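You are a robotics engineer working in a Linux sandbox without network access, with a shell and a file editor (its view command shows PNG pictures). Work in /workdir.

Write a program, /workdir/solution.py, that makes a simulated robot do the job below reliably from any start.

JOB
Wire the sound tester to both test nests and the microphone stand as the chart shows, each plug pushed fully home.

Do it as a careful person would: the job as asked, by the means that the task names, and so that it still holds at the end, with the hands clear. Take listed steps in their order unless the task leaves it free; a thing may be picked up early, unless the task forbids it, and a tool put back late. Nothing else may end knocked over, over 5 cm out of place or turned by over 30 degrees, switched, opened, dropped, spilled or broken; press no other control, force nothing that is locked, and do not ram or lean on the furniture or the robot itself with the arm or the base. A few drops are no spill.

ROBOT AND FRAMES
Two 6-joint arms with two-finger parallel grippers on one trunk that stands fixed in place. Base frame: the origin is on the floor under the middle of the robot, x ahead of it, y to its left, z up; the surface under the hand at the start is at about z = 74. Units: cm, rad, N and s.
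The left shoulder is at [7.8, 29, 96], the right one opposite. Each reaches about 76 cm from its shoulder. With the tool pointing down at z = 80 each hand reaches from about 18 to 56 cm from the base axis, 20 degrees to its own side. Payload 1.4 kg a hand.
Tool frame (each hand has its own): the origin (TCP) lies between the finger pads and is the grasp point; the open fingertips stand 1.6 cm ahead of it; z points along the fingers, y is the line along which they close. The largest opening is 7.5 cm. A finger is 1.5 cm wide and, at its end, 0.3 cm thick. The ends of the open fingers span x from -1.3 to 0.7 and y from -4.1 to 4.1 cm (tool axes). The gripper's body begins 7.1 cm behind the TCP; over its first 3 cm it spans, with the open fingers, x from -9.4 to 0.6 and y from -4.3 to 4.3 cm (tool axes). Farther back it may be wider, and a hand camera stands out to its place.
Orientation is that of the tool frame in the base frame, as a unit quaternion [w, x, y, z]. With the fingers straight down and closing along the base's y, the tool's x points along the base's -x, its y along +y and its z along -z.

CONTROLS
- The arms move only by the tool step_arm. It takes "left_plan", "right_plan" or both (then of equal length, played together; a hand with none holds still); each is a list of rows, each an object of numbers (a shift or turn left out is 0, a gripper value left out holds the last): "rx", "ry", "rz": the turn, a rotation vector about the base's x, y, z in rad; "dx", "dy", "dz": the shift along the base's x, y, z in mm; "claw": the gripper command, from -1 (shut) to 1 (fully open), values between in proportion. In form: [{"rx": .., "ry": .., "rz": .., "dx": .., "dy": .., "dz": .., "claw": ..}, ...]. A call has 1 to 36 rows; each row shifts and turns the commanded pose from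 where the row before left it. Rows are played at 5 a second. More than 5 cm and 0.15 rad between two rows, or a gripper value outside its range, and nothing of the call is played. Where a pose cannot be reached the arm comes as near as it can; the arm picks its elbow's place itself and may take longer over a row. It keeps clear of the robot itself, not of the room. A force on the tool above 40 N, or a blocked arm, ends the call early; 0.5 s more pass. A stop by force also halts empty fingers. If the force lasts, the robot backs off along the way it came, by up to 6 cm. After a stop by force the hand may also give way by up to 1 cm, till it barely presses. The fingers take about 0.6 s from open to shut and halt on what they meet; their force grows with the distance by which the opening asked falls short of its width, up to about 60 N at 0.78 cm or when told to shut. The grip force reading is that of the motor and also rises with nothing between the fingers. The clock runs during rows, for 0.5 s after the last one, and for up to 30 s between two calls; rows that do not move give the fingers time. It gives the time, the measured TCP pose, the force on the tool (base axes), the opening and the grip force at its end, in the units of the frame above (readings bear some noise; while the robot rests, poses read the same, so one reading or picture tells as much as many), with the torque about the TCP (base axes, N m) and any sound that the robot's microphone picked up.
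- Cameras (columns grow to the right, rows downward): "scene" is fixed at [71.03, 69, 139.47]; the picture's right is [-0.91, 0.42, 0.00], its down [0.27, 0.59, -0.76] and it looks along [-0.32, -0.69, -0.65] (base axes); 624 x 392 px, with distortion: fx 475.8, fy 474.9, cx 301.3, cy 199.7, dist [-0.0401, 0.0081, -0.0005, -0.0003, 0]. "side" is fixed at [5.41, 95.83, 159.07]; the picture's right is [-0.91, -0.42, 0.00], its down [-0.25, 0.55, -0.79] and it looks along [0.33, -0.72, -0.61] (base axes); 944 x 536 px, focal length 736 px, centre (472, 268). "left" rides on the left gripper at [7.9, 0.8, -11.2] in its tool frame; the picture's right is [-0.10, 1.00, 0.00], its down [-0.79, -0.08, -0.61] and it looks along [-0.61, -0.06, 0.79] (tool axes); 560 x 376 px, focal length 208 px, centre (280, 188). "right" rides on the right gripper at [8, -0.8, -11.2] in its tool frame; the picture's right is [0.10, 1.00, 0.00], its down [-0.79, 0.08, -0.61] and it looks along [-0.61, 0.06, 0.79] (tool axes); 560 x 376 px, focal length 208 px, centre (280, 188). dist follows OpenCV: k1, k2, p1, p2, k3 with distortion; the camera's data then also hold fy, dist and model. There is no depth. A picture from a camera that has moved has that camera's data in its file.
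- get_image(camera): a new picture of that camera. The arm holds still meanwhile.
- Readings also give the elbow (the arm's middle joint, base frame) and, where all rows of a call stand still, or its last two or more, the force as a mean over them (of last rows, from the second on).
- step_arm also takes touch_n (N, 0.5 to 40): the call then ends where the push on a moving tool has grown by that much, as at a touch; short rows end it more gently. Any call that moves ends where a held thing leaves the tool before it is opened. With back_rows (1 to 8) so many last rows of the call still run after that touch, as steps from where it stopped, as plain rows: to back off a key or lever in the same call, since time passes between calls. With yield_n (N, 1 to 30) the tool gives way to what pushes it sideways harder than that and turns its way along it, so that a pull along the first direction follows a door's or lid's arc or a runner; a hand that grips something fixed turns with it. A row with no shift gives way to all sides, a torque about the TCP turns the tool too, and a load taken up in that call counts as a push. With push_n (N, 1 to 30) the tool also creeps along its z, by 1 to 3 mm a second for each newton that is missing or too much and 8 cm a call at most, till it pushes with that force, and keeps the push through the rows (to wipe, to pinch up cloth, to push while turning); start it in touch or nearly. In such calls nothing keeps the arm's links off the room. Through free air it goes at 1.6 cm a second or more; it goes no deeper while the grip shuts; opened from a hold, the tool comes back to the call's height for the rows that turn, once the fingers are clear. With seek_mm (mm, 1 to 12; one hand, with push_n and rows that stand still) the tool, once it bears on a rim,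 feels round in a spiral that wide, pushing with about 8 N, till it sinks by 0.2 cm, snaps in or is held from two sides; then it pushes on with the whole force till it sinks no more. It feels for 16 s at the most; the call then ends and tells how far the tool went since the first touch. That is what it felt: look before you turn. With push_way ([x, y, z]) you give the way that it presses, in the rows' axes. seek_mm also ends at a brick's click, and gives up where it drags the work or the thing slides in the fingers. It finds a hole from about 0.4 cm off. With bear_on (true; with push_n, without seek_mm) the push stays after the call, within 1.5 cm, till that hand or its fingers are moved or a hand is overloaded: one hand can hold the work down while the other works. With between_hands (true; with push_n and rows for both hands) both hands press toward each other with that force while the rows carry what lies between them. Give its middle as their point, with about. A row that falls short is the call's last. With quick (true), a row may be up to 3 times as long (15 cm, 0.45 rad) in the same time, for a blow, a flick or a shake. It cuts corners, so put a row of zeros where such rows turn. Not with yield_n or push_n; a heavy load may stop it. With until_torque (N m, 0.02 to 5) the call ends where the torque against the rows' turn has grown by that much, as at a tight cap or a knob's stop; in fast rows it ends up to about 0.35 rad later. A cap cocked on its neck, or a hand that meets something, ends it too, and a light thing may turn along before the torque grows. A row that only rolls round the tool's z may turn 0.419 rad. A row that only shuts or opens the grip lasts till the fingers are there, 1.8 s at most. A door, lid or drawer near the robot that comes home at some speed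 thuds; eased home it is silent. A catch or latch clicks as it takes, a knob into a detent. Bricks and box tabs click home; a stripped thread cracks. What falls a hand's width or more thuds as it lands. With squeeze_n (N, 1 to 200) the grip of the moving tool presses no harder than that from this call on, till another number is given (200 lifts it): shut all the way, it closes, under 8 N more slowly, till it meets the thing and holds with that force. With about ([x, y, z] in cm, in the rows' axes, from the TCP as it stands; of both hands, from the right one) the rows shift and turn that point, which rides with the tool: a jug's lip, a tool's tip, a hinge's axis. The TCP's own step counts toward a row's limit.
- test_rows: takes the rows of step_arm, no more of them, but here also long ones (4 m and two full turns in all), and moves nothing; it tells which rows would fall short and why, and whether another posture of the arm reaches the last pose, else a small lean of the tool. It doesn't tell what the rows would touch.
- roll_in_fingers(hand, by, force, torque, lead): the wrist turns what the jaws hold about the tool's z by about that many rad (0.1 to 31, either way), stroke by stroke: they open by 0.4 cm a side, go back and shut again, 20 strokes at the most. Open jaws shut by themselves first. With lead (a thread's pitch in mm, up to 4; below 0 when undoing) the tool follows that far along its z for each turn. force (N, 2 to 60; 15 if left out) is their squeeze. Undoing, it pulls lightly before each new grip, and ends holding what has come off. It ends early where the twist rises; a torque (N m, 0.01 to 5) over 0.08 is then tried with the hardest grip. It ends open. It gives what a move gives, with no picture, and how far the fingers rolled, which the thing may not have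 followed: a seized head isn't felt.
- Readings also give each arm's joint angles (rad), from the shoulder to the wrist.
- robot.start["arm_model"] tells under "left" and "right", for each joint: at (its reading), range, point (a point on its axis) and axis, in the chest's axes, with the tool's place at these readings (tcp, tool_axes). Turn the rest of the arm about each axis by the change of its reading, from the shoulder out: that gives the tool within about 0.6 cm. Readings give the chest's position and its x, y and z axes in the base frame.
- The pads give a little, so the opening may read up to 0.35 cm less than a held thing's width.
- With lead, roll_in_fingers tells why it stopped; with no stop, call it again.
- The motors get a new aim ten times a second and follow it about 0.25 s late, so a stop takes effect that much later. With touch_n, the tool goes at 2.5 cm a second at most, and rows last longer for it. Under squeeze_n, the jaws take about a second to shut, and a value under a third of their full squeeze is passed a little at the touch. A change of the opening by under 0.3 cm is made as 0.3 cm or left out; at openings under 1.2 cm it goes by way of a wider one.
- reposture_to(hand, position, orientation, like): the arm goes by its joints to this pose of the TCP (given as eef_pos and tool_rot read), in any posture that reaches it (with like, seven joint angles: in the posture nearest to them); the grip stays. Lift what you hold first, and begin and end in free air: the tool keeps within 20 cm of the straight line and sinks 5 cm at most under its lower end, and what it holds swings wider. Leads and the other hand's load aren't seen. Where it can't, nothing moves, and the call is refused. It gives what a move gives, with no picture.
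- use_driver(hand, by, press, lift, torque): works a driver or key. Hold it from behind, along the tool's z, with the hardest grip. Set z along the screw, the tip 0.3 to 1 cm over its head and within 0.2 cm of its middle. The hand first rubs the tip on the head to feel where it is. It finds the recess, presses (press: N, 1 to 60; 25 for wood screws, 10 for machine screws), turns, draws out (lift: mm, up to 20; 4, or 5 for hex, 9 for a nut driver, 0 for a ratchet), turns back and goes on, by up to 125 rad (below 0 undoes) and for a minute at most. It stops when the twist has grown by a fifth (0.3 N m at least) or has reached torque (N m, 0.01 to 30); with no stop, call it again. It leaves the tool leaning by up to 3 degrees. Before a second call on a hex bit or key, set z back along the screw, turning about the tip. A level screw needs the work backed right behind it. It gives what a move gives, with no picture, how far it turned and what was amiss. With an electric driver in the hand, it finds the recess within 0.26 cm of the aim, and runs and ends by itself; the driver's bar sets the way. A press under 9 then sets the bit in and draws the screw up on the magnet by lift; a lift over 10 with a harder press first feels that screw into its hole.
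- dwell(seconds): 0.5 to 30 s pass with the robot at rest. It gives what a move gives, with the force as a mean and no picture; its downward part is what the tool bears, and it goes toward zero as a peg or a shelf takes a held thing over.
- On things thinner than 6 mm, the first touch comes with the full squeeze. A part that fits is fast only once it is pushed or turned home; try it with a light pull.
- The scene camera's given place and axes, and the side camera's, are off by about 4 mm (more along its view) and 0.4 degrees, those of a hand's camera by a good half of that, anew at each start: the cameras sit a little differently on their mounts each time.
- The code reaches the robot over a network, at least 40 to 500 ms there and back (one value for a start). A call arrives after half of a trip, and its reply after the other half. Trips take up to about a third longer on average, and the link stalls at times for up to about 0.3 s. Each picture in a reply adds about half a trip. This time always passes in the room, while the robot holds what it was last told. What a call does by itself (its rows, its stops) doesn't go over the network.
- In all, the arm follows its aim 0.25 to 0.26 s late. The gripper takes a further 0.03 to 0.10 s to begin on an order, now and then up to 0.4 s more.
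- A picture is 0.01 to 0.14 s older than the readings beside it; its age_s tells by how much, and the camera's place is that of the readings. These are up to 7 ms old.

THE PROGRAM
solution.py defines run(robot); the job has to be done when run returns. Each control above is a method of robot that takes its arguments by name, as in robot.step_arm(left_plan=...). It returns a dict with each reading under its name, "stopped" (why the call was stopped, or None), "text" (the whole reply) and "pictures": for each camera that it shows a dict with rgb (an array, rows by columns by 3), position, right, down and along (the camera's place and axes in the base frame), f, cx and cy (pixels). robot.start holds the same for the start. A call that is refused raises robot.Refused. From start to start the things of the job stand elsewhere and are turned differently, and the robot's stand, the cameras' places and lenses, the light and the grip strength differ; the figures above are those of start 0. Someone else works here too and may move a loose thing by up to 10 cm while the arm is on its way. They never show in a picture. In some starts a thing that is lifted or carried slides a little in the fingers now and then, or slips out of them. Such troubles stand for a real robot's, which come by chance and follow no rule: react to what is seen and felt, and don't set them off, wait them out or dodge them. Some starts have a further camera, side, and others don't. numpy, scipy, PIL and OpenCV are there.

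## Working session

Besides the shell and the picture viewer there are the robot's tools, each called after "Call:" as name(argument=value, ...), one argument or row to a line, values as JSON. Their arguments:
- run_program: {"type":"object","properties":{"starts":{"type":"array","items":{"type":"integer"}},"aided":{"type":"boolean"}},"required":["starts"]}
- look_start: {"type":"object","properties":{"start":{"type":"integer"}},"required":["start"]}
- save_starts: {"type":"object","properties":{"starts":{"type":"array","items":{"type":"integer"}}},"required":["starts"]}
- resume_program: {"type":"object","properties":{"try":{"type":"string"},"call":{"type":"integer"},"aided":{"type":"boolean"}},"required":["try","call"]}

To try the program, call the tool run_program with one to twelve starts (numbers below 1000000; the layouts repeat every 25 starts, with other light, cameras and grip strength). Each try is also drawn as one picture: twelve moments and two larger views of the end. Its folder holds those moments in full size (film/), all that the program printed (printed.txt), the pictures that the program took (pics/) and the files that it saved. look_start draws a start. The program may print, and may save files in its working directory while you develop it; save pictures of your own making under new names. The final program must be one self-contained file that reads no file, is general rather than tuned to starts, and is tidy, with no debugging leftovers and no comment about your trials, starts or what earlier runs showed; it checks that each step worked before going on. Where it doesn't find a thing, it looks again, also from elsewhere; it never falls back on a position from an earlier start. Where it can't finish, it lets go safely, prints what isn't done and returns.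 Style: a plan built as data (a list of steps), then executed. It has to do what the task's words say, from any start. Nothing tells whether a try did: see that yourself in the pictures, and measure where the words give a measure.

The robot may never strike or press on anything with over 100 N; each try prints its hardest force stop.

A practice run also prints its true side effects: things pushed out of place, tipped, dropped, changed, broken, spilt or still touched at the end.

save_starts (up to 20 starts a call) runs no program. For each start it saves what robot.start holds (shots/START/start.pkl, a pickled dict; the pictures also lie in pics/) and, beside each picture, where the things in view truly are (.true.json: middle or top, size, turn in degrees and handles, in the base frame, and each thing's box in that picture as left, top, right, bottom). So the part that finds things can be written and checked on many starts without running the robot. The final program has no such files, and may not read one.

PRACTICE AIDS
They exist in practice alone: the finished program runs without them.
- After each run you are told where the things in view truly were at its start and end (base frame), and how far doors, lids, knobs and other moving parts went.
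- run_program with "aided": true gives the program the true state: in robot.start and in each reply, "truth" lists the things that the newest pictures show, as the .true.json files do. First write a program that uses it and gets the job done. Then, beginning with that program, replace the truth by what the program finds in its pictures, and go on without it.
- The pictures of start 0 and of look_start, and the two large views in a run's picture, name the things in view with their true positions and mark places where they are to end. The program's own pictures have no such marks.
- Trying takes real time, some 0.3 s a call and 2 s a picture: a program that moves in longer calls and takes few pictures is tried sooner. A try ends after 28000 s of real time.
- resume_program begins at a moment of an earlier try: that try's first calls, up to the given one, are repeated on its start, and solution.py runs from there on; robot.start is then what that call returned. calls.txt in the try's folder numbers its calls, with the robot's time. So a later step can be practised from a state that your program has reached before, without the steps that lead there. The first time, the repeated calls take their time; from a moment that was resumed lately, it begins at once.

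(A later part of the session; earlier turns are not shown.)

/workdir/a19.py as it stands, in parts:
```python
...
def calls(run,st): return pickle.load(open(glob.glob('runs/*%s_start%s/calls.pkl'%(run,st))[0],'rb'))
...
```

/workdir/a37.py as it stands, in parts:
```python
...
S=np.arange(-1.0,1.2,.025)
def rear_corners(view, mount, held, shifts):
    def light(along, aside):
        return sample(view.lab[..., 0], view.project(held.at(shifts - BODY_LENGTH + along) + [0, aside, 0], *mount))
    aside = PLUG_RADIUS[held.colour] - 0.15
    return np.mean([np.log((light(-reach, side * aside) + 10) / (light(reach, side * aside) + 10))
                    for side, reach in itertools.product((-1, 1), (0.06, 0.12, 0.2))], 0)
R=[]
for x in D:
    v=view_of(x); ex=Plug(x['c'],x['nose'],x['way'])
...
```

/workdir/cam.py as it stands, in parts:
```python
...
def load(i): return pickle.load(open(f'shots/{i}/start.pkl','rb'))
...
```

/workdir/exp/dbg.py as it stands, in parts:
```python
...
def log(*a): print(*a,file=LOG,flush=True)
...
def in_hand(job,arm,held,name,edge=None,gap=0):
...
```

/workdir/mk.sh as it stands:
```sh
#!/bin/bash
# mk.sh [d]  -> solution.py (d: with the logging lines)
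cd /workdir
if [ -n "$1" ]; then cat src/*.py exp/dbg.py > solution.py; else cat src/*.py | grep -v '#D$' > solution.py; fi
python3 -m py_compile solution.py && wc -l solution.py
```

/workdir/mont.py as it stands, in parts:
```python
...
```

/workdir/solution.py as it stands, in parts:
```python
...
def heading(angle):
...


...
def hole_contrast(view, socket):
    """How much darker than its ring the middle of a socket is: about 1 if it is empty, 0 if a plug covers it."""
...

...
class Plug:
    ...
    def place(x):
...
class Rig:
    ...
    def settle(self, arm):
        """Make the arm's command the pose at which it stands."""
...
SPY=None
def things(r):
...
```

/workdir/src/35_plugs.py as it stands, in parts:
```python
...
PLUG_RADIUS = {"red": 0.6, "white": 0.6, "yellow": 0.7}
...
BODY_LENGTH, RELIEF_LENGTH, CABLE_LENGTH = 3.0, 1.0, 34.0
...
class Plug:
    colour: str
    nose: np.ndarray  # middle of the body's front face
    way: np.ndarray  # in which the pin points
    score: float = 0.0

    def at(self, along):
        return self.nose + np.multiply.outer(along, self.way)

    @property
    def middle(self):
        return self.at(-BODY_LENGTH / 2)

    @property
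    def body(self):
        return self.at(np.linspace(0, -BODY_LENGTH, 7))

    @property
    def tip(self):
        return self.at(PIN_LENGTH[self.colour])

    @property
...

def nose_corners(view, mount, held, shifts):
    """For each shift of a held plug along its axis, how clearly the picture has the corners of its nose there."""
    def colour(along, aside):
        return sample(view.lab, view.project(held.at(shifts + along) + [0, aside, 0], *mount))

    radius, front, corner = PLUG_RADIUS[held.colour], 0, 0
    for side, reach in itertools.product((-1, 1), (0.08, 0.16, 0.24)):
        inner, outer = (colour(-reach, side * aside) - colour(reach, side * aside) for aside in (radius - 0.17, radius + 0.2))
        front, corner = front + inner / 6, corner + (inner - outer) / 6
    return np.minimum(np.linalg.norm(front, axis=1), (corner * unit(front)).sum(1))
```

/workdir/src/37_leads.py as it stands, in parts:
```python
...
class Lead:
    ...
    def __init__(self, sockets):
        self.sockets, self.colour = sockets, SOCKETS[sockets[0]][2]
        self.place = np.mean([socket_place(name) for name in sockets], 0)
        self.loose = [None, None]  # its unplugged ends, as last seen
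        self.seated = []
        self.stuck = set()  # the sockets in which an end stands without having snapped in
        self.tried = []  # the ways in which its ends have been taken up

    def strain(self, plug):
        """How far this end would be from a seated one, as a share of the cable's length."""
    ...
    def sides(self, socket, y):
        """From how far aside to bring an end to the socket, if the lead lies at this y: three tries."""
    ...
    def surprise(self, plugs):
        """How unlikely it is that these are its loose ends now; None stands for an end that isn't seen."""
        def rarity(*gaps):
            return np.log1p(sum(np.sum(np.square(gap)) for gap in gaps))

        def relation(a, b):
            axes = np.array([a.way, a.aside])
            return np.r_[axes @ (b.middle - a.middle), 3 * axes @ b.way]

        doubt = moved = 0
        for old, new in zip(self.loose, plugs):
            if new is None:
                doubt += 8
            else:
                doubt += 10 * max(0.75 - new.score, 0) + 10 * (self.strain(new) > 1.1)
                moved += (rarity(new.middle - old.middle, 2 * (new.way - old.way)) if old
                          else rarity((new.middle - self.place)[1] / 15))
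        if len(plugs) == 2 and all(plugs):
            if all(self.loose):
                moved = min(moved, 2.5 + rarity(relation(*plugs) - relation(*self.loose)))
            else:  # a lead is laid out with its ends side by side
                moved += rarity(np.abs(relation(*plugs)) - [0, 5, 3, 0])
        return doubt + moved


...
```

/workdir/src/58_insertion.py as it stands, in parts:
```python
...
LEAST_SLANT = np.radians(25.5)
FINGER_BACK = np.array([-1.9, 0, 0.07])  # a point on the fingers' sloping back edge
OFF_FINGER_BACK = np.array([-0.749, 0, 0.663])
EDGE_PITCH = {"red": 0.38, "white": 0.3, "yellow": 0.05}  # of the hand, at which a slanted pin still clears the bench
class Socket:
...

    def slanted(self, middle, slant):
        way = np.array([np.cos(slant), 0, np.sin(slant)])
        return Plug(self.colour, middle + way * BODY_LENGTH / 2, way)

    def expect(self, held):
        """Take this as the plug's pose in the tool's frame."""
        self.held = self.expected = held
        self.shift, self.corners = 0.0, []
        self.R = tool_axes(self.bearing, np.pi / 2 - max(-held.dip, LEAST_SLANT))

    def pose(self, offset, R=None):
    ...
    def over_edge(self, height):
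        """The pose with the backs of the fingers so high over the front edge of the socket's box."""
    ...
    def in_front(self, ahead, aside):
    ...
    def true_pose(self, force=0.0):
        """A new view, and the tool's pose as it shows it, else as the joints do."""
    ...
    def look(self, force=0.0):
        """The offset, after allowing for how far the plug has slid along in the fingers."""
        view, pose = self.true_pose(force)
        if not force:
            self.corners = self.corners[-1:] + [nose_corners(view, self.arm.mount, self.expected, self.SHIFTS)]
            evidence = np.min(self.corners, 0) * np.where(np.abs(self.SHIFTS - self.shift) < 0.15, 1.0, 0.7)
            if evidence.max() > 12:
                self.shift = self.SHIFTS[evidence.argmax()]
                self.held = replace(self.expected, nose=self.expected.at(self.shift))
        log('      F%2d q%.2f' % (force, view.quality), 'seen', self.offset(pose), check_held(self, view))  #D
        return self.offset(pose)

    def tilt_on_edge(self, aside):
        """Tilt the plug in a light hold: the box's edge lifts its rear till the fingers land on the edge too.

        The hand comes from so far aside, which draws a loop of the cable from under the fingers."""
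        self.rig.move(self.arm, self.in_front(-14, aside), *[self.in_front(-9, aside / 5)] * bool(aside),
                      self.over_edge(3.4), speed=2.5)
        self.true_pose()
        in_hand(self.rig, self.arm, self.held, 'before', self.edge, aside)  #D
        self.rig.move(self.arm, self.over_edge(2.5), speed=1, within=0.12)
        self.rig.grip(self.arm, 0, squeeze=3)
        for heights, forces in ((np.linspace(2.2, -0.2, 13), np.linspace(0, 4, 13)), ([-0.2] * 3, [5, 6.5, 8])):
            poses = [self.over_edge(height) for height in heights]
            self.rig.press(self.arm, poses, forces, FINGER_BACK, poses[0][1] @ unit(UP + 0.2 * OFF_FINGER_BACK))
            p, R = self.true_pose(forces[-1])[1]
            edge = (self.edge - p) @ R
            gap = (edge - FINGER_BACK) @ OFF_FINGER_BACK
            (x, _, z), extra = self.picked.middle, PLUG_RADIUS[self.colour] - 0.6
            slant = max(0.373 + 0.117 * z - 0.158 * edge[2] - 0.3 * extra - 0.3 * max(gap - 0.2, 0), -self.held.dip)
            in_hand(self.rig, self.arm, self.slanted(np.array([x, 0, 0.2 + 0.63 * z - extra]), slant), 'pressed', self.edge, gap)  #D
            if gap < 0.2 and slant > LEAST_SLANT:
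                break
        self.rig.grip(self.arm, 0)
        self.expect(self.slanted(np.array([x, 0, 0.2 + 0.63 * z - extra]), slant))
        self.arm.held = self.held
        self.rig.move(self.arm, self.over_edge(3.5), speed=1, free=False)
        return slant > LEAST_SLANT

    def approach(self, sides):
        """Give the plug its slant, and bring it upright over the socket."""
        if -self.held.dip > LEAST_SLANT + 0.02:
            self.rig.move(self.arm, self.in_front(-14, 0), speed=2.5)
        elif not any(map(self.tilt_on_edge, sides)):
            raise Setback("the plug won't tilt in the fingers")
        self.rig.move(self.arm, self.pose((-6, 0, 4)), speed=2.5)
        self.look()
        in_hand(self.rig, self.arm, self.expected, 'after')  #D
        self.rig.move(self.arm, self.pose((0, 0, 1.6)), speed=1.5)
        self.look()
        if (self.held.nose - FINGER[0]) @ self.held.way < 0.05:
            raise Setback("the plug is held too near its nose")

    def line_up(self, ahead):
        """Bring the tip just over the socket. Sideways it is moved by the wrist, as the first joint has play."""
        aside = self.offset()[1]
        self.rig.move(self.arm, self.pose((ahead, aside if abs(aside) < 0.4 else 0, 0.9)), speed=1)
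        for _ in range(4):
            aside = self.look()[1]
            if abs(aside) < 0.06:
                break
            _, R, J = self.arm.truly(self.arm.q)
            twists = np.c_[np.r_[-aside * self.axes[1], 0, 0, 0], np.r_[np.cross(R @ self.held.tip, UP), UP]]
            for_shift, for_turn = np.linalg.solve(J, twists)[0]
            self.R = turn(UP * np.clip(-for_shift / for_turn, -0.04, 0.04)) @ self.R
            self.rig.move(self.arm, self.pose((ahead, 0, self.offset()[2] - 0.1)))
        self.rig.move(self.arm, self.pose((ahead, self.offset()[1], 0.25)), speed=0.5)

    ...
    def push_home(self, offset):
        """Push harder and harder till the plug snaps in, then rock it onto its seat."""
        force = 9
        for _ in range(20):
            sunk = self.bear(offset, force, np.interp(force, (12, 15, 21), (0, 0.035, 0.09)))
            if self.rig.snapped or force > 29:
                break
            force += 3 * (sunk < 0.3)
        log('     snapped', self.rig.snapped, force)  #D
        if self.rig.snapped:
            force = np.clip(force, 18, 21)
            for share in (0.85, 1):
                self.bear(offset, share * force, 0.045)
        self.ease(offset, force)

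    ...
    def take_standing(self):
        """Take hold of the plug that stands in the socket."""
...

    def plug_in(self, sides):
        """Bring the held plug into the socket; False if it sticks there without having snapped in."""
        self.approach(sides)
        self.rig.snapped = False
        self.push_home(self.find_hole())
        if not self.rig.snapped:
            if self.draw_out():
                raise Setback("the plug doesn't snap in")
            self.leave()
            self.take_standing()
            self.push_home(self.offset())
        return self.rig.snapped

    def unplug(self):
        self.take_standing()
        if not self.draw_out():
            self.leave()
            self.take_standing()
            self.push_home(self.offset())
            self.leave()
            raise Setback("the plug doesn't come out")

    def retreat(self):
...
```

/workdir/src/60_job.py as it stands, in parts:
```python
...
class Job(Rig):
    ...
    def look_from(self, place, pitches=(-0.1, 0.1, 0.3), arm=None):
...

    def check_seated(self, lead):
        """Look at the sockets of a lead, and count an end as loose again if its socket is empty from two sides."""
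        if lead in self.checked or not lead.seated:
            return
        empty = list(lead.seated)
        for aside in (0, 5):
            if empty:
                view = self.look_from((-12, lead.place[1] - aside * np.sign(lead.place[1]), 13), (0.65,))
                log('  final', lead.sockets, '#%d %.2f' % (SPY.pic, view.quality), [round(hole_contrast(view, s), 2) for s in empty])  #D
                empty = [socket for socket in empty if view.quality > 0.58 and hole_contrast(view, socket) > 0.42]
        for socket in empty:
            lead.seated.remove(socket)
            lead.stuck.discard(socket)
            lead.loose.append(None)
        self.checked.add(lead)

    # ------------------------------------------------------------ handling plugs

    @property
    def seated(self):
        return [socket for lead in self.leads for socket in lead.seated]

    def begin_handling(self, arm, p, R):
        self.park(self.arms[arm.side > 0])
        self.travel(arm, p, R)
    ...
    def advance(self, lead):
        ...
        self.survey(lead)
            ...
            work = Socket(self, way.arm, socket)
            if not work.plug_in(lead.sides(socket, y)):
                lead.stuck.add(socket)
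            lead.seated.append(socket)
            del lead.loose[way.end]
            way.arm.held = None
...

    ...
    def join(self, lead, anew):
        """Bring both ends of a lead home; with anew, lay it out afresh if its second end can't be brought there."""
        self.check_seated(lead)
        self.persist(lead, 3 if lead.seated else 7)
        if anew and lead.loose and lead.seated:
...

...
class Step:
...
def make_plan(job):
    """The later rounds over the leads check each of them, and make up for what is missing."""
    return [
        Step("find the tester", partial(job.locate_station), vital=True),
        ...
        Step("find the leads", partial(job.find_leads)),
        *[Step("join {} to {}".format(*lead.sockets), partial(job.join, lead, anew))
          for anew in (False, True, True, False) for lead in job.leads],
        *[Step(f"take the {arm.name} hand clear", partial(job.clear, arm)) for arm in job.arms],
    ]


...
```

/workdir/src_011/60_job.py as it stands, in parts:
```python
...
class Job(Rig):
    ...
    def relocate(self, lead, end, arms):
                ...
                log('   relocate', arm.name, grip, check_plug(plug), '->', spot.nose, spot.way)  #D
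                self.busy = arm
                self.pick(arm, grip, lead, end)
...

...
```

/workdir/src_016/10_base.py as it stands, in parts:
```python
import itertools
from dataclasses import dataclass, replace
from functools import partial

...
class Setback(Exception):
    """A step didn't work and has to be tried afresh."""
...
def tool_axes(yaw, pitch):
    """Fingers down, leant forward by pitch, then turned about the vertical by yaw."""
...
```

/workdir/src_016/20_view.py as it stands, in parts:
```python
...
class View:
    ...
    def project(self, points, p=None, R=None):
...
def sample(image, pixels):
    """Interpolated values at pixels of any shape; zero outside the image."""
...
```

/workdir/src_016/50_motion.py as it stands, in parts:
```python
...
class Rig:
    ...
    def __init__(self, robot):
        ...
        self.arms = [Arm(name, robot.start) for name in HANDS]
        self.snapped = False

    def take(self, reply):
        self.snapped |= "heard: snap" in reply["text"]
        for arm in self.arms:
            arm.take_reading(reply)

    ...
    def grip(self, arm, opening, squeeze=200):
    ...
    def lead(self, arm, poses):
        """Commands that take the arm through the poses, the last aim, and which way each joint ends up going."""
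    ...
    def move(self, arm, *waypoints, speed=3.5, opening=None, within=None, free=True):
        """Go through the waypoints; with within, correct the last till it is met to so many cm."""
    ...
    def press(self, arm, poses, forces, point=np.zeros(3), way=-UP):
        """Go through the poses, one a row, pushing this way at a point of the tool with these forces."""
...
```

```bash
cd /workdir && python3 v.py 2 2.2 c120,20,440,220 017:46:743,745,906,908; tail -25 runs/017_start46/out.txt | cut -c1-330; awk '/roll left.*#845/,/^==/' runs/017_start58/out.txt | cut -c1-220
```

```text
      F 0 q0.73 seen [-5.92  0.08  3.63] #1042 sh 0.08 e22 op 1.09 rd [-5.92  0.08  3.63] F [-0.  1.  3.] rot [0.4 0.9 0.1] | true-est [ 0.08 -0.05  0.07] tilt 1
     after #1042 q0.73 w beta 25.7 (25.7) mid [-0.2   0.77] ([-0.16  0.7 ]) op 1.09
      F 0 q0.73 seen [-0.06 -0.19  1.57] #1044 sh 0.08 e39 op 1.09 rd [-0.06 -0.19  1.57] F [-3.  0.  3.] rot [-0.1  0.3 -0.5] | true-est [-0.01 -0.    0.03] tilt 1
      F 0 q0.67 seen [-0.02 -0.11  0.81] #1046 sh 0.08 e37 op 1.09 rd [-0.02 -0.11  0.81] F [0. 0. 2.] rot [-0.  -0.   0.2] | true-est [-0.01  0.01  0.09] tilt 0
      F 0 q0.69 seen [-0.01 -0.06  0.81] #1048 sh 0.08 e41 op 1.09 rd [-0.01 -0.06  0.81] F [-2. -0.  1.] rot [-0.  -0.1 -0.2] | true-est [0.01 0.05 0.09] tilt 0
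     peck -0.00 from [-0.08 -0.    0.25]
      F 6 q0.71 seen [-0.33  0.06 -0.31] #1051 sh 0.08 e41 op 1.09 rd [-0.15  0.09 -0.59] F [ 1. -0.  4.] rot [-0.  -0.1  0. ] | true-est [ 0.33 -0.06 -0.09] tilt 1
      F10 q0.77 seen [-0.11 -0.06 -0.81] #1053 sh 0.08 e41 op 1.09 rd [-0.24 -0.03 -1.1 ] F [ 3. -0.  4.] rot [-0.2 -0.1 -0. ] | true-est [0.21 0.02 0.01] tilt 1
      push 9 [-0.21  0.04 -1.27] [-0.  1. 10.]
     TEXT 1055 heard: snap
      push 12 [-0.35  0.06 -1.83] [-3. -1. 13.]
     snapped True 12
      push 15 [-0.35  0.05 -2.03] [-5.  1. 14.]
      push 18 [-0.37  0.03 -2.07] [-6.  1. 16.]
  survey 6 [np.float64(0.85), np.float64(0.8), np.float64(0.8), np.float64(0.79), np.float64(0.73), np.float64(0.83)] #1074 w (-24,-32,45)0.0
== tester AUDIO 2 t=2175 crowd [0.]
  final ('tester AUDIO 1', 'nest 1 AUDIO') #1076 0.69 [-0.01, 0.17]
  final ('tester MIC', 'stand MIC') #1078 0.79 [0.03, 0.08]
  final ('tester POWER 2', 'nest 2 POWER') #1081 0.79 [0.03, 0.14]
  final ('tester POWER 1', 'nest 1 POWER') #1084 0.75 [0.31, -0.01]
  final ('tester AUDIO 2', 'nest 2 AUDIO') #1087 0.78 [0.16]
  survey 6 [np.float64(0.83), np.float64(0.77), np.float64(0.82), np.float64(0.78), np.float64(0.77), np.float64(0.84)] #1100 w (-24,-32,45)0.0
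== tester AUDIO 2 t=2231 crowd [0.]
END t=2237 [(('tester AUDIO 2', 'nest 2 AUDIO'), 1)]
r[ 0.  19.4  5.7] t0 r[0.  9.  6.3] t0 w[0.  4.5 6.1] t0 w[ 0.  24.6  5.5] t1 w[0.  0.  6.1] t0 w[  0.  -24.6   5.5] t2 r[ 0.  -4.5  6.3] t1 r[  0.  -19.4   5.7] t1 y[ 0.  -9.   5.3] t1 y[  0.  -34.2   4.7] t1
   roll left 0.3 False #845 w(-12.3,11.6,-2)0.99 err [ 0.07  0.06 -0.  ] 0 tilt 90 est 90.5
    above #847 w(-12.4,11.6,-2)0.99 err [ 0.    0.01 -0.  ] 0 tilt 90 est 90.5 crowd 0.00
    contact [-0.29  0.14 -0.17] [-0.6, -0.3, 7.2] rise 0.00 open 2.37
    shut 1.04
     before #855 q0.76 w beta -17.0 (-17.1) mid [-0.24  1.2 ] ([-0.32  1.24]) op 1.04 edge [-2.25  3.78] F [ 5. -1. -1.] gap -0.00
     pressed #861 q0.75 w beta 31.5 (30.5) mid [-0.15  0.8 ] ([-0.32  0.98]) op 1.15 edge [-2.26 -0.09] F [ 6. -1. -6.] gap 0.16
      F 0 q0.72 seen [-9.92 -4.66 -1.25] #865 sh 0.10 e24 op 1.07 rd [-9.92 -4.66 -1.25] F [ 22. -16. -19.] rot [ -2.5  12.  -11.7] | true-est [-0.18  0.02  0.11] tilt 11
     after #865 q0.72 w beta 30.5 (30.5) mid [-0.19  0.83] ([-0.32  0.98]) op 1.07
      F 0 q0.73 seen [-3.07 -2.43 -0.23] #867 sh 0.10 e12 op 1.07 rd [-3.07 -2.43 -0.23] F [ -1. -14.  -7.] rot [-1.1  5.7 -5.7] | true-est [-0.09  0.01  0.04] tilt 4
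      F 0 q0.71 seen [-3.08 -1.96 -1.26] #869 sh 0.10 e18 op 1.07 rd [-3.08 -1.96 -1.26] F [ -7. -14.  -2.] rot [-2.5  6.9 -4.2] | true-est [-0.09 -0.01  0.09] tilt 6
STOP 870 stopped in row 4 (left hand): the force on the tool passed its limit at 40 N (the readings are from after the 
     TEXT 870 stopped in row 4 (left hand): the force on the tool passed its limit at 40 N (the readings are from after the stop); the commanded pose is now the measured one
   SETBACK stopped in row 4 (left hand): the force on the tool passed its limit at 40 N (the readings are from after the stop); the commanded pose is now the measured one
STOP 872 stopped in row 7 (left hand): the force on the tool passed its limit at 40 N (the readings are from after the 
     TEXT 872 stopped in row 7 (left hand): the force on the tool passed its limit at 40 N (the readings are from after the stop); the commanded pose is now the measured one
  survey 1 [np.float64(0.82)] #878 w (-11,20,-14)0.9
== nest 1 AUDIO t=1377 crowd [0.]
```

View /workdir/tmp/m.png

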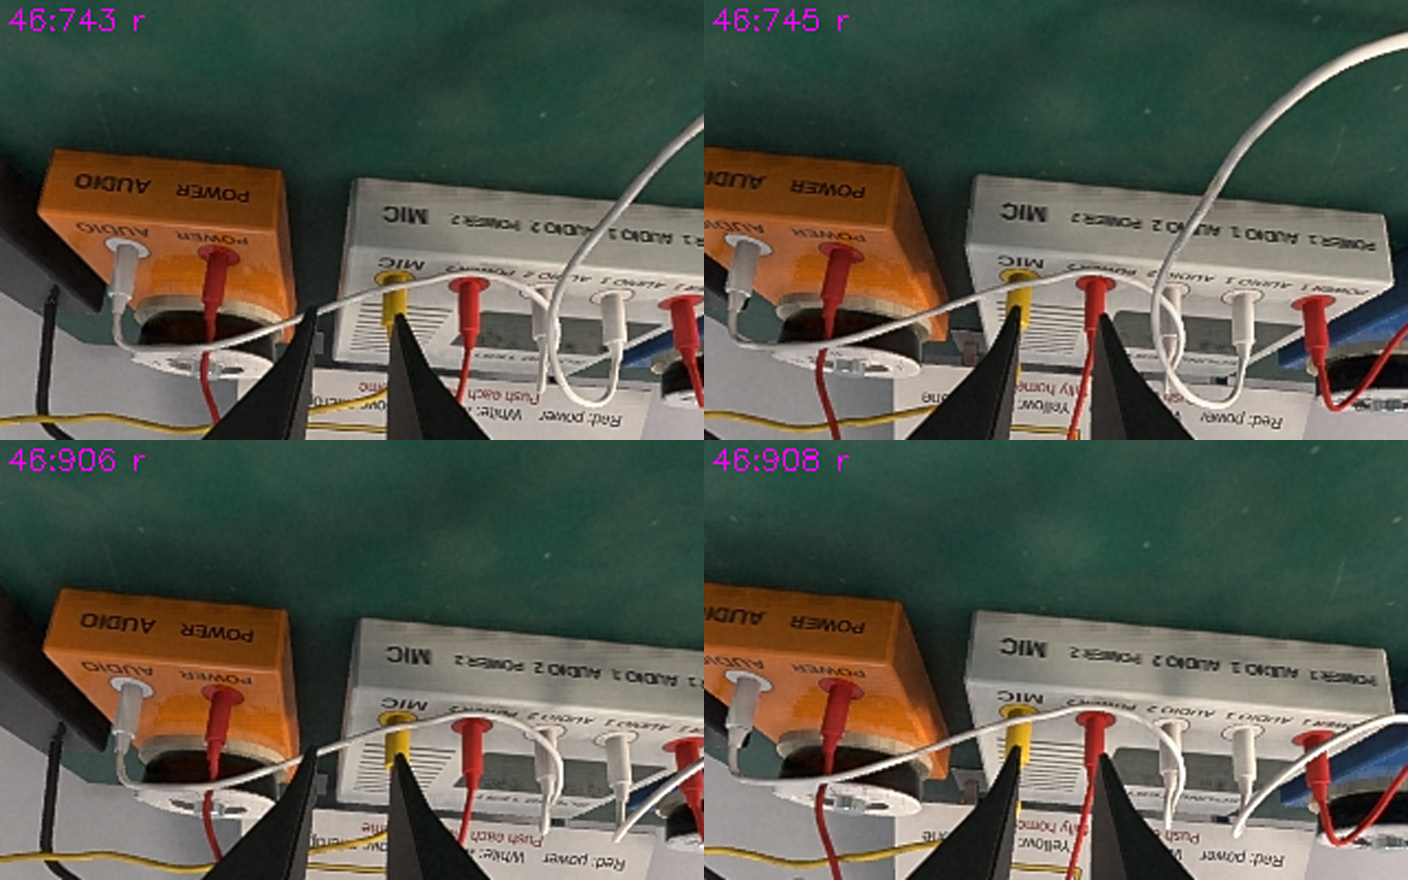

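```bash
cd /workdir && python3 - <<'E'
import glob
for f in sorted(glob.glob('runs/*/out.txt')):
    for b in open(f).read().split('== ')[1:]:
        if 'heard: pop' in b and not b.startswith('unplug'): print(f,b.split('\n')[0])
        for l in b.split('\n'):
            if 'heard' in l and 'snap' not in l and 'pop' not in l: print(f,l)
E
python3 v.py 3 1 017:58:847,855,861,865,867,878; awk '/roll right.*#148/,/^==/' runs/017_start58/out.txt | cut -c1-220
```

```text
   roll right -0.3 False #148 y(-19.9,-34.3,11)0.74 err [-0.05 -0.02  0.22] 1 tilt 82 est 88.8
    above #150 y(-20.1,-34.1,14)0.79 err [-0.24  0.24  0.22] 4 tilt 82 est 88.8 crowd 0.10
    contact [ 0.35 -0.03 -0.06] [-0.7, -0.5, 7.0] rise 0.34 open 1.81
    shut 1.33
     before #157 q0.72 y beta 25.8 (18.6) mid [-0.15  1.06] ([0.01 0.96]) op 1.33 edge [-1.94  3.89] F [ 6. -2. -0.] gap -0.00
STOP 164 stopped in row 14 (right hand): the force on the tool passed its limit at 40 N (the readings are from after th
     TEXT 164 stopped in row 14 (right hand): the force on the tool passed its limit at 40 N (the readings are from after the stop); the commanded pose is now the measured one
   SETBACK stopped in row 14 (right hand): the force on the tool passed its limit at 40 N (the readings are from after the stop); the commanded pose is now the measured one
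  survey 1 [np.float64(0.84)] #176 y (-19,-30,9)0.8 | r (-22,-13,-8)0.9 (-23,-18,-8)0.9 | r (-16,22,-38)1.0 (-13,26,-38)0.9 | w (-19,-3,1)0.9 (-19,-8,0)0.8 | w (-27,11,12)0.9 (-26,6,12)0.9
== tester MIC t=292 crowd [0.01]
```

View /workdir/tmp/m.png

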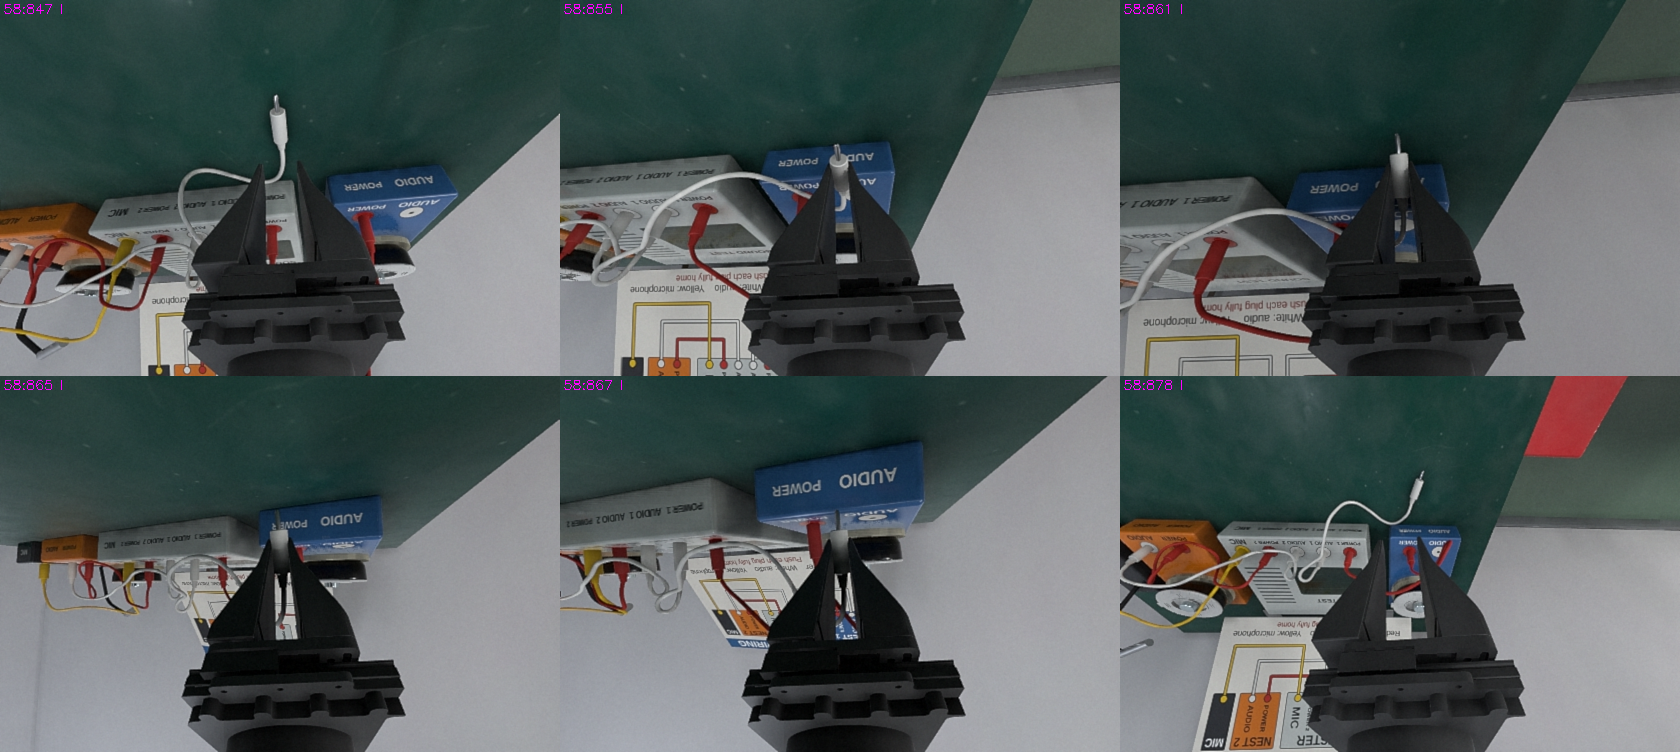

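```bash
cd /workdir && python3 - <<'E'
import pickle,numpy as np
np.set_printoptions(precision=2,suppress=True,linewidth=200)
C=pickle.load(open('runs/017_start58/calls.pkl','rb'))
for n,k,kw,r in C[154:168]:
    if k=='step_arm':
        rows=kw.get('right_plan',[]); s=np.array([[x.get(a,0) for a in ('dx','dy','dz','rx','ry','rz')] for x in rows]).sum(0)
        print(n,len(rows),s,r['right_eef_pos'],r['right_force'],r['right_joint angles'],r['right_opening'])
E
python3 a31.py 017 | tail -5; cat a34.py
```

```text
155 9 [ 7.17 -2.28 73.84 -0.01 -0.02 -0.  ] [34.58, -33.04, 82.7] [0.7, 0.1, -2.4] [-0.005, 0.668, 0.0, 1.672, 1.122, 1.672, -0.278] 1.33
156 21 [126.17 246.02 -19.2    0.13  -0.42  -0.28] [47.64, -8.41, 82.39] [-5.7, -2.4, -0.4] [0.471, 0.929, 0.0, 1.08, 1.009, 1.663, 0.443] 1.33
158 4 [  6.76  11.61 -12.09   0.03  -0.02   0.01] [47.95, -7.71, 81.15] [-4.8, -3.6, 0.4] [0.475, 0.962, 0.0, 1.07, 0.979, 1.646, 0.452] 1.33
159 3 [-8.85 -7.47 -0.29 -0.03  0.02  0.02] [47.92, -7.75, 81.16] [-0.3, -0.7, -0.1] [0.475, 0.962, 0.0, 1.07, 0.981, 1.648, 0.443] 1.33
160 3 [ 1.08 -2.51 -0.57  0.    0.   -0.03] [47.57, -8.01, 80.83] [0.1, 1.1, 0.4] [0.471, 0.962, 0.0, 1.086, 0.979, 1.648, 0.454] 1.33
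161 3 [ 3.03  4.71  2.23  0.   -0.01  0.03] [47.64, -7.86, 80.93] [-5.5, -2.7, 0.0] [0.475, 0.962, 0.0, 1.079, 0.981, 1.648, 0.449] 1.33
162 3 [ 4.89 -1.33  7.77  0.01 -0.02 -0.02] [48.02, -7.85, 81.36] [-4.5, -2.8, -0.7] [0.471, 0.962, 0.0, 1.061, 0.988, 1.648, 0.449] 1.33
163 4 [0. 0. 0. 0. 0. 0.] [48.08, -7.82, 81.46] [-0.8, -0.2, -0.5] [0.471, 0.962, 0.0, 1.058, 0.99, 1.646, 0.449] 1.41
164 15 [ -2.25  -4.01 -54.22  -0.01   0.02   0.01] [48.16, -7.68, 78.64] [0.2, 0.5, 0.8] [0.473, 1.009, 0.0, 1.082, 0.923, 1.642, 0.438] 1.41
166 13 [ 2.3   2.27 90.58  0.01 -0.01  0.01] [47.99, -7.73, 85.62] [-0.2, 0.0, -2.7] [0.473, 0.97, 0.0, 0.876, 1.192, 1.641, 0.436] 1.41
167 7 [-69.72   2.28 -25.58  -0.01   0.01  -0.  ] [41.33, -7.59, 84.13] [4.5, 2.9, -0.6] [0.545, 0.719, 0.0, 1.388, 0.946, 1.646, 0.504] 1.41
168 20 [ -67.01 -218.48  -76.88    0.01    0.14   -0.01] [35.18, -29.01, 77.99] [-0.7, 1.4, 1.2] [0.038, 0.496, 0.0, 2.059, 0.565, 1.583, 0.01] 1.41
59:35 standMIC r a0.0 s+0 q0.71 b-0>7(9) m-0.2,0.8(1.0)>-0.3,0.8 E-1.9,1.1 g0.7
59:102 TMIC r a0.0 s-0 q0.75 b0>30(25) m-0.0,1.0(0.9)>0.0,0.9 E-2.0,0.0 g0.1
59:723 TA2 l a0.0 s+0 q0.67 b17>37(29) m-0.0,1.4(1.5)>0.0,1.3 E-2.0,0.2 g0.1
59:1034 N1A l a0.0 s-0 q0.73 b18>29(25) m-0.2,0.9(0.9)>-0.1,0.8 E-1.9,0.2 g0.1
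59:1361 N2A r a0.0 s+0 q0.67 b10>10(25) m0.2,0.3(1.3)>0.3,0.3 E-1.7,0.5 g0.1
import sys,importlib, numpy as np
np.set_printoptions(precision=2,suppress=True,linewidth=200)
A=[]
for run in sys.argv[1:]:
    sys.argv=['',run]; import a31; importlib.reload(a31)
    A+=[[int(run),r['c']=='y',r['b'],r['b0'],r['em0'][1],r['E'][1],r['g'],r['m'][1]] for r in a31.PIV if r['i']==0 and r['g']<.25 and abs(r['em0'][1]-r['m0'][1])<.6]
A=np.array(A); run,y,b,b0,z,Ez,g,mz=A.T
for r in np.unique(run):
    for yy in (0,1):
        s=(run==r)&(y==yy); print(r,yy,s.sum(),'beta %.1f+-%.1f Ez %.2f+-%.2f mz %.2f z %.2f'%(b[s].mean(),b[s].std(),Ez[s].mean(),Ez[s].std(),mz[s].mean(),z[s].mean()))
for lo,hi in ((-1,-.5),(-.5,-.3),(-.3,-.1),(-.1,.1),(.1,.3),(.3,.5),(.5,2)):
    s=(Ez>lo)&(Ez<=hi); e=(b-6*(z-1))[s]
    if s.any(): print(lo,hi,s.sum(),'%.1f+-%.1f'%(e.mean(),e.std()),np.sort(e)[:4].round())
for X in (np.c_[z*0+1,z],np.c_[z*0+1,z,Ez],np.c_[z*0+1,z,Ez,y],np.c_[z*0+1,z,Ez,y,g,b0]):
    w=np.linalg.lstsq(X,b,rcond=None)[0]; e=b-X@w; print(w,'sd %.2f max %.1f'%(e.std(),abs(e).max()))
```

```bash
cd /workdir && cat >> a34.py <<'E'
e=b-(19.5+9.6*z-5*Ez)
for lo,hi in ((-30,-10),(-10,-3),(-3,3),(3,10),(10,16),(16,22),(22,40)):
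  for yy in (0,1):
    s=(b0>lo)&(b0<=hi)&(y==yy)
    if s.any(): print('b0',lo,hi,yy,s.sum(),'res %.1f+-%.1f'%(e[s].mean(),e[s].std()),'z %.2f beta %.1f  mz-fit %.2f'%(z[s].mean(),b[s].mean(),(mz-.2-.63*z+.1*y)[s].mean()))
for r in np.unique(run):
  for yy in (0,1): s=(run==r)&(y==yy); print(r,yy,'res %.1f+-%.1f'%(e[s].mean(),e[s].std()))
X=np.c_[z*0+1,z,y,b0]; w=np.linalg.lstsq(X,mz,rcond=None)[0]; print('mz',w*[1,1,1,100],(mz-X@w).std())
E
python3 a34.py 013 014 015 016 017 | tail -50
```

```text
15.0 0 61 beta 29.7+-3.9 Ez -0.20+-0.31 mz 0.81 z 1.00
15.0 1 16 beta 29.9+-1.8 Ez -0.37+-0.21 mz 0.67 z 0.88
16.0 0 40 beta 30.0+-3.1 Ez -0.35+-0.34 mz 0.89 z 1.00
16.0 1 23 beta 29.7+-1.3 Ez -0.47+-0.14 mz 0.62 z 0.87
17.0 0 116 beta 30.0+-2.9 Ez -0.08+-0.20 mz 0.86 z 1.00
17.0 1 39 beta 27.6+-3.1 Ez 0.06+-0.20 mz 0.71 z 0.87
-1 -0.5 35 31.4+-2.3 [26. 28. 28. 28.]
-0.5 -0.3 64 30.7+-2.2 [24. 26. 27. 27.]
-0.3 -0.1 94 30.3+-2.0 [23. 24. 25. 26.]
-0.1 0.1 58 29.5+-2.6 [19. 26. 26. 26.]
0.1 0.3 30 27.4+-3.0 [19. 21. 24. 25.]
0.3 0.5 10 25.8+-4.4 [21. 21. 24. 25.]
0.5 2 4 22.9+-4.0 [20. 20. 22. 30.]
[20.44  9.5 ] sd 2.88 max 10.7
[19.34  9.77 -4.96] sd 2.50 max 11.2
[19.54  9.6  -4.97 -0.13] sd 2.50 max 11.1
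[ 19.97   9.8   -5.46  -0.72 -11.97   0.07] sd 2.33 max 10.5
b0 -30 -10 0 5 res 0.5+-1.3 z 1.19 beta 32.6  mz-fit -0.10
b0 -30 -10 1 7 res -0.6+-1.5 z 1.02 beta 30.0  mz-fit -0.16
b0 -10 -3 0 6 res -0.5+-1.5 z 0.96 beta 29.7  mz-fit -0.13
b0 -10 -3 1 1 res 0.3+-0.0 z 0.76 beta 27.9  mz-fit -0.10
b0 -3 3 0 159 res -0.2+-2.3 z 1.00 beta 29.7  mz-fit 0.02
b0 -3 3 1 54 res -0.0+-1.9 z 0.86 beta 28.7  mz-fit 0.03
b0 3 10 0 14 res -0.8+-2.3 z 0.94 beta 28.7  mz-fit 0.03
b0 3 10 1 15 res -0.3+-2.0 z 0.85 beta 28.1  mz-fit 0.10
b0 10 16 0 13 res 0.8+-4.9 z 0.88 beta 29.1  mz-fit -0.04
b0 16 22 0 17 res 1.6+-3.5 z 1.09 beta 32.2  mz-fit 0.12
b0 22 40 0 3 res 4.2+-2.4 z 1.10 beta 32.4  mz-fit 0.10
b0 22 40 1 1 res 0.5+-0.0 z 0.98 beta 29.5  mz-fit 0.33
15.0 0 res -0.3+-2.8
15.0 1 res 0.1+-1.6
16.0 0 res -0.8+-2.7
16.0 1 res -0.5+-1.7
17.0 0 res 0.5+-2.5
17.0 1 res 0.0+-2.0
mz [ 0.16  0.68 -0.08  0.51] 0.12318671555934169
```

```bash
cd /workdir && cp -r src src_017 && python3 - <<'E'
import re
def sub(f,a,b):
    s=open(f).read(); assert s.count(a)==1,(f,a,s.count(a)); open(f,'w').write(s.replace(a,b))
f='src/35_plugs.py'; s=open(f).read()
s=s[:s.index('def nose_corners')]+'''def rear_corners(view, mount, held, shifts):
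    """For each shift of a held plug along its axis, how clearly its body ends there, dark between the fingers."""
    def light(along, side):
        points = held.at(shifts - BODY_LENGTH + along) + [0, side * (PLUG_RADIUS[held.colour] - 0.15), 0]
        return np.log(sample(view.lab, view.project(points, *mount))[:, 0] + 10)

    return np.mean([light(-reach, side) - light(reach, side) for side in (-1, 1) for reach in (0.06, 0.12, 0.2)], 0)
'''
open(f,'w').write(s)
f='src/58_insertion.py'
sub(f,'''        self.held = self.expected = held
        self.shift, self.corners = 0.0, []
''','''        self.held = self.expected = held
        self.shift, self.corners = 0.0, [np.zeros(1)]  #D
''')
sub(f,'''            self.corners = self.corners[-1:] + [nose_corners(view, self.arm.mount, self.expected, self.SHIFTS)]
            evidence = np.min(self.corners, 0) * np.where(np.abs(self.SHIFTS - self.shift) < 0.15, 1.0, 0.7)
            if evidence.max() > 12:
                self.shift = self.SHIFTS[evidence.argmax()]
                self.held = replace(self.expected, nose=self.expected.at(self.shift))
''','''            evidence = rear_corners(view, self.arm.mount, self.expected, self.SHIFTS)
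            self.shift, self.corners = self.SHIFTS[evidence.argmax()], [10 * evidence]  #D
            if evidence.max() > 0.6:
                self.held = replace(self.expected, nose=self.expected.at(self.SHIFTS[evidence.argmax()]))
''')
s=open(f).read()
a=s.index('    def tilt_on_edge'); b=s.index('    def approach')
s=s[:a]+'''    def tilted(self, edge, gap):
        """The picked plug's pose once the box's edge has lifted it, up to this place and gap under the fingers."""
        (x, _, depth), before = self.picked.middle, -self.picked.dip
        slant = 0.34 + 0.168 * depth - 0.087 * edge[2] + 0.12 * max(before, 0) - 0.3 * max(gap - 0.2, 0)
        depth = 0.65 + 0.68 * depth + 0.3 * before - 0.8 * PLUG_RADIUS[self.colour]
        return self.slanted(np.array([x, 0, depth]), max(slant, -self.held.dip))

    def tilt_on_edge(self, aside):
        """Tilt the plug in a light hold: the box's edge lifts its rear till the fingers land on the edge too.

        The hand comes from so far aside, which draws a loop of the cable from under the fingers."""
        self.rig.move(self.arm, self.in_front(-14, aside), *[self.in_front(-9, aside / 5)] * bool(aside),
                      self.over_edge(3.4), speed=2.5)
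        self.true_pose()
        in_hand(self.rig, self.arm, self.held, 'before', self.edge, aside)  #D
        self.rig.move(self.arm, self.over_edge(2.5), speed=1, within=0.12)
        self.rig.grip(self.arm, 0, squeeze=3)
        for heights, forces in ((np.linspace(2.2, -0.2, 13), np.linspace(0, 4, 13)), ([-0.2] * 3, [5, 6.5, 8])):
            self.rig.press(self.arm, [self.over_edge(height) for height in heights], forces, FINGER_BACK,
                           tool_axes(0, EDGE_PITCH[self.colour])[:, 2])
            p, R = self.true_pose(forces[-1])[1]
            edge = (self.edge - p) @ R
            gap = (edge - FINGER_BACK) @ OFF_FINGER_BACK
            held = self.tilted(edge, gap)
            in_hand(self.rig, self.arm, held, 'pressed', self.edge, gap)  #D
            landed = gap < 0.2 and (edge[2] < 0.3 or -held.dip > LEAST_SLANT)
            if landed:
                break
        self.rig.grip(self.arm, 0)
        self.expect(held)
        self.arm.held = held
        self.rig.move(self.arm, self.over_edge(3.5), speed=1, free=False)
        return landed

'''+s[b:]
open(f,'w').write(s)
sub(f,'''    def line_up(self''','''    def sweep(self, start, end):
        """Draw the pin over the box's top beside the socket, to clear away a cable that lies there."""
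        self.rig.move(self.arm, self.pose((start, 0.8, 1.6)), self.pose((start, 0.8, 0.3)), speed=1)
        aheads = np.r_[start, np.linspace(start, end, 16)]
        self.rig.press(self.arm, [self.pose((ahead, 0.8, 0)) for ahead in aheads], 0.5 + 0 * aheads, self.held.tip)
        self.rig.move(self.arm, self.pose((end, 0.8, 3)), self.pose((0, 0, 3)), self.pose((0, 0, 1.6)), speed=1)
        self.look()

    def line_up(self''')
sub(f,'''    def plug_in(self, sides):
        """Bring the held plug into the socket; False if it sticks there without having snapped in."""
        self.approach(sides)
        self.rig.snapped = False
''','''    def plug_in(self, failures):
        """Push the plug into the socket, after so many failures; False if it sticks without having snapped in."""
        if failures:
            self.sweep(*((2.2, -4.5) if failures % 2 else (-2.4, 3.2)))
        self.rig.heard.discard("snap")
''')
s=open(f).read().replace('if not self.rig.snapped:','if not self.snapped:').replace('self.rig.snapped','self.snapped'); open(f,'w').write(s)
sub(f,'''    def slanted(self''','''    @property
    def snapped(self):
        return "snap" in self.rig.heard

    def slanted(self''')
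sub(f,'''            raise Setback("the plug doesn't come out")
''','''            raise Setback("the plug doesn't come out")
''')
f='src/50_motion.py'
sub(f,'''        self.snapped = False

    def take(self, reply):
        self.snapped |= "heard: snap" in reply["text"]
''','''        self.heard = set()  # a plug snaps as it goes home, and pops as it comes out

    def listen(self, reply):
        self.heard |= {sound for sound in ("snap", "pop") if re.search("heard:.*" + sound, reply["text"])}

    def take(self, reply):
        self.listen(reply)
''')
sub(f,'''        self.snapped |= "heard: snap" in reply["text"]
''','''        self.listen(reply)
''')
sub('src/10_base.py','import itertools\n','import itertools\nimport re\n')
f='src/37_leads.py'
sub(f,'moved = min(moved, 2.5 + rarity(','moved = min(moved, 2.5 + 2 * rarity(')
sub(f,'''        self.tried = []  # the ways in which its ends have been taken up
''','''        self.tried = []  # the ways in which its ends have been taken up
        self.failures = dict.fromkeys(sockets, 0)  # at getting an end into each socket
''')
f='src/60_job.py'
sub(f,'''            if not work.plug_in(lead.sides(socket, y)):
                lead.stuck.add(socket)
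            lead.seated.append(socket)
''','''            work.approach(lead.sides(socket, y))
            lead.failures[socket] += 1
            if not work.plug_in(lead.failures[socket] - 1):
                lead.stuck.add(socket)
            lead.failures[socket] = 0
            lead.seated.append(socket)
''')
E
grep -n "snapped\|checked" src/*.py | grep -v '#D'; grep -h "heard" runs/017_start*/out.txt | sed 's/TEXT [0-9]*//' | sort | uniq -c
```

```text
src/37_leads.py:18:        self.stuck = set()  # the sockets in which an end stands without having snapped in
src/58_insertion.py:29:    def snapped(self):
src/58_insertion.py:197:            if self.snapped or force > 29:
src/58_insertion.py:201:        if self.snapped:
src/58_insertion.py:232:        """Push the plug into the socket, after so many failures; False if it sticks without having snapped in."""
src/58_insertion.py:237:        if not self.snapped:
src/58_insertion.py:243:        return self.snapped
src/60_job.py:15:        self.checked = set()  # the leads that were seen in their sockets after the last handling
src/60_job.py:118:        if lead in self.checked or not lead.seated:
src/60_job.py:130:        self.checked.add(lead)
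src/60_job.py:141:        self.busy, self.checked = arm, set()
      4       heard: pop
    123       heard: snap
```

```bash
cd /workdir && python3 - <<'E'
def sub(f,a,b):
    s=open(f).read(); assert s.count(a)==1,(f,a,s.count(a)); open(f,'w').write(s.replace(a,b))
f='src/60_job.py'
s=open(f).read()
a=s.index('    def check_seated'); b=s.index('    # ------------------------------------------------------------ handling plugs')
s=s[:a]+'''    def emptied(self, lead):
        """Those of the lead's seated sockets that look empty from two sides."""
        empty = list(lead.seated)
        for aside in (0, 5):
            if empty:
                view = self.look_from((-12, lead.place[1] - aside * np.sign(lead.place[1]), 13), (0.65,))
                log('  final', lead.sockets, '#%d %.2f' % (SPY.pic, view.quality), [round(hole_contrast(view, s), 2) for s in empty])  #D
                empty = [socket for socket in empty if view.quality > 0.58 and hole_contrast(view, socket) > 0.42]
        return empty

    def check_sockets(self):
        """If a plug was heard to pop out unbidden, find it and count it as loose again; True if all are still in."""
        lost = [(lead, socket) for lead in self.leads if "pop" in self.heard for socket in self.emptied(lead)]
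        for lead, socket in lost:
            lead.seated.remove(socket)
            lead.stuck.discard(socket)
            lead.loose.append(None)
        return not lost

'''+s[b:]
open(f,'w').write(s)
sub(f,'''        self.checked = set()  # the leads that were seen in their sockets after the last handling
''','')
sub(f,'self.busy, self.checked = arm, set()','self.busy = arm')
sub(f,'''        self.check_seated(lead)
''','')
sub(f,'''    """The later rounds over the leads check each of them, and make up for what is missing."""
    return [''','''    def wiring(anew):
        return [*[Step("join {} to {}".format(*lead.sockets), partial(job.join, lead, anew)) for lead in job.leads],
                Step("have all plugs stay in their sockets", partial(job.check_sockets))]

    return [''')
sub(f,'''        *[Step("join {} to {}".format(*lead.sockets), partial(job.join, lead, anew))
          for anew in (False, True, True, False) for lead in job.leads],
''','''        *wiring(anew=False),
        *wiring(anew=True),  # the later rounds only make up for what is missing
        *wiring(anew=True),
        *wiring(anew=False),
''')
f='src/58_insertion.py'
sub(f,'''    def unplug(self):
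        self.take_standing()
''','''    def unplug(self):
        heard = set(self.rig.heard)
        self.take_standing()
''')
sub(f,'''            raise Setback("the plug doesn't come out")
''','''            raise Setback("the plug doesn't come out")
        self.rig.heard = heard
''')
E
./mk.sh d; cat > exp/sweep.py <<'E'


def make_plan(job):
    def state():
        for lead in job.leads[:3] + job.leads[4:]:
            lead.seated, lead.loose = list(lead.sockets), []
        lead = job.leads[3]
        lead.seated, lead.loose = ['tester AUDIO 2'], [None]
        lead.failures['nest 2 AUDIO'] = 1
        return True
    return [Step("state", state), Step("find the tester", partial(job.locate_station), vital=True),
        *[Step(f"calibrate the {arm.name} arm", partial(job.calibrate, arm)) for arm in job.arms],
        Step("j", partial(job.join, job.leads[3], False)), Step("c", job.check_sockets)]
E
cat exp/sweep.py >> solution.py; grep -n "survey" runs/017_start38/out.txt | sed -n 30,33p | cut -c1-100; sed -n 1430,1436p runs/017_start38/calls.txt | cut -c1-100
```

```text
1684 solution.py
592:  survey 1 [np.float64(0.87)] #1434 w (-19,-18,2)1.0
623:  survey 1 [np.float64(0.83)] #1495 w (-18,-14,10)1.0
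654:  survey 1 [np.float64(0.85)] #1554 w (-16,-18,10)0.9
692:  survey 1 [np.float64(0.85)] #1631 w (-19,-16,8)1.0
1430 2462.6 s step_arm
1431 2463.8 s step_arm
1432 2464.6 s reposture_to
1433 2467.2 s step_arm
1434 2467.3 s get_image
1435 2469.9 s step_arm
1436 2469.9 s get_image
```

```bash
cd /workdir && ls exp; ls runs | sed 's/_start.*//' | sort | uniq -c | head -30; ls runs | grep -v "_start[0-9]*$" | head; sed -n 793,799p runs/017_start38/calls.txt; python3 - <<'E'
import pickle
s=pickle.load(open('shots/13/start.pkl','rb')); print(s.keys())
E
```

```text
arm.py
dbg.py
e1.py
e2.py
e3.py
e4.py
e5.py
e6.py
e7.py
lib.py
lib2.py
sweep.py
      1 003
      2 004
      1 005
      1 006
      1 007
      3 008
      3 009
      2 010
      6 011
      6 012
     12 013
      6 014
      8 015
     12 016
     12 017
793 1300.8 s step_arm
794 1302.4 s step_arm
795 1304.3 s step_arm
796 1307.4 s step_arm
797 1307.5 s get_image
798 1310.5 s step_arm
799 1310.5 s get_image
dict_keys(['stopped', 'text', 'time', 'left_eef_pos', 'left_tool_rot', 'left_force', 'left_ft_torque', 'left_opening', 'left_finger_force', 'left_joint angles', 'left_elbow', 'right_eef_pos', 'right_tool_rot', 'right_force', 'right_ft_torque', 'right_opening', 'right_finger_force', 'right_joint angles', 'right_elbow', 'chest position', 'chest axes', 'pictures', 'arm_model'])
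```

```bash
cd /workdir && ./mk.sh d && python3 - <<'E'
import pickle, numpy as np, json
s=pickle.load(open('shots/13/start.pkl','rb'))
m=json.dumps(s['arm_model'],default=lambda a:np.asarray(a).tolist())
open('exp/sweep.py','w').write('''

import json
MODEL=json.loads(%r)
def make_plan(job):
    def state():
        for lead in job.leads[:3]:
            lead.seated, lead.loose = list(lead.sockets), []
        w=lambda x,y,a: Plug('white',np.array([x,y,.6]),-heading(np.radians(a)),.9)
        lead = job.leads[3]
        lead.seated, lead.loose = ['tester AUDIO 2'], [w(-16,-14,25)]
        job.leads[4].loose=[w(-20,7,-30),w(-13,1,132)]
        lead.failures['nest 2 AUDIO'] = 1
        for arm in job.arms: job.settle(arm)
        return True
    return [Step("find the tester", partial(job.locate_station), vital=True), Step("state", state),
        *[Step(f"calibrate the {arm.name} arm", partial(job.calibrate, arm)) for arm in job.arms],
        Step("j", partial(job.join, job.leads[3], False)), Step("c", job.check_sockets)]
spy0=spy
def spy(robot):
    s=spy0(robot); log(list(robot.start))
    st=dict(robot.start); st.update(robot.dwell(seconds=.5)); st.setdefault('arm_model',MODEL); st['pictures']={}
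    for c in ('left','right','scene'):
        r=robot.get_image(camera=c); st['pictures'].update(r['pictures'])
    s.n=4; s.start=st; sp=[x for x in things(r) if 'speaker' in x['name']]
    s.o=np.array([sp[0]['centre'][0]-10.8,sp[0]['centre'][1]-22 if sp[0]['centre'][1]>5 else sp[0]['centre'][1]+22,74.])
    return s
'''%m)
E
cat exp/sweep.py >> solution.py; python3 -m py_compile solution.py
```

```text
1684 solution.py
```

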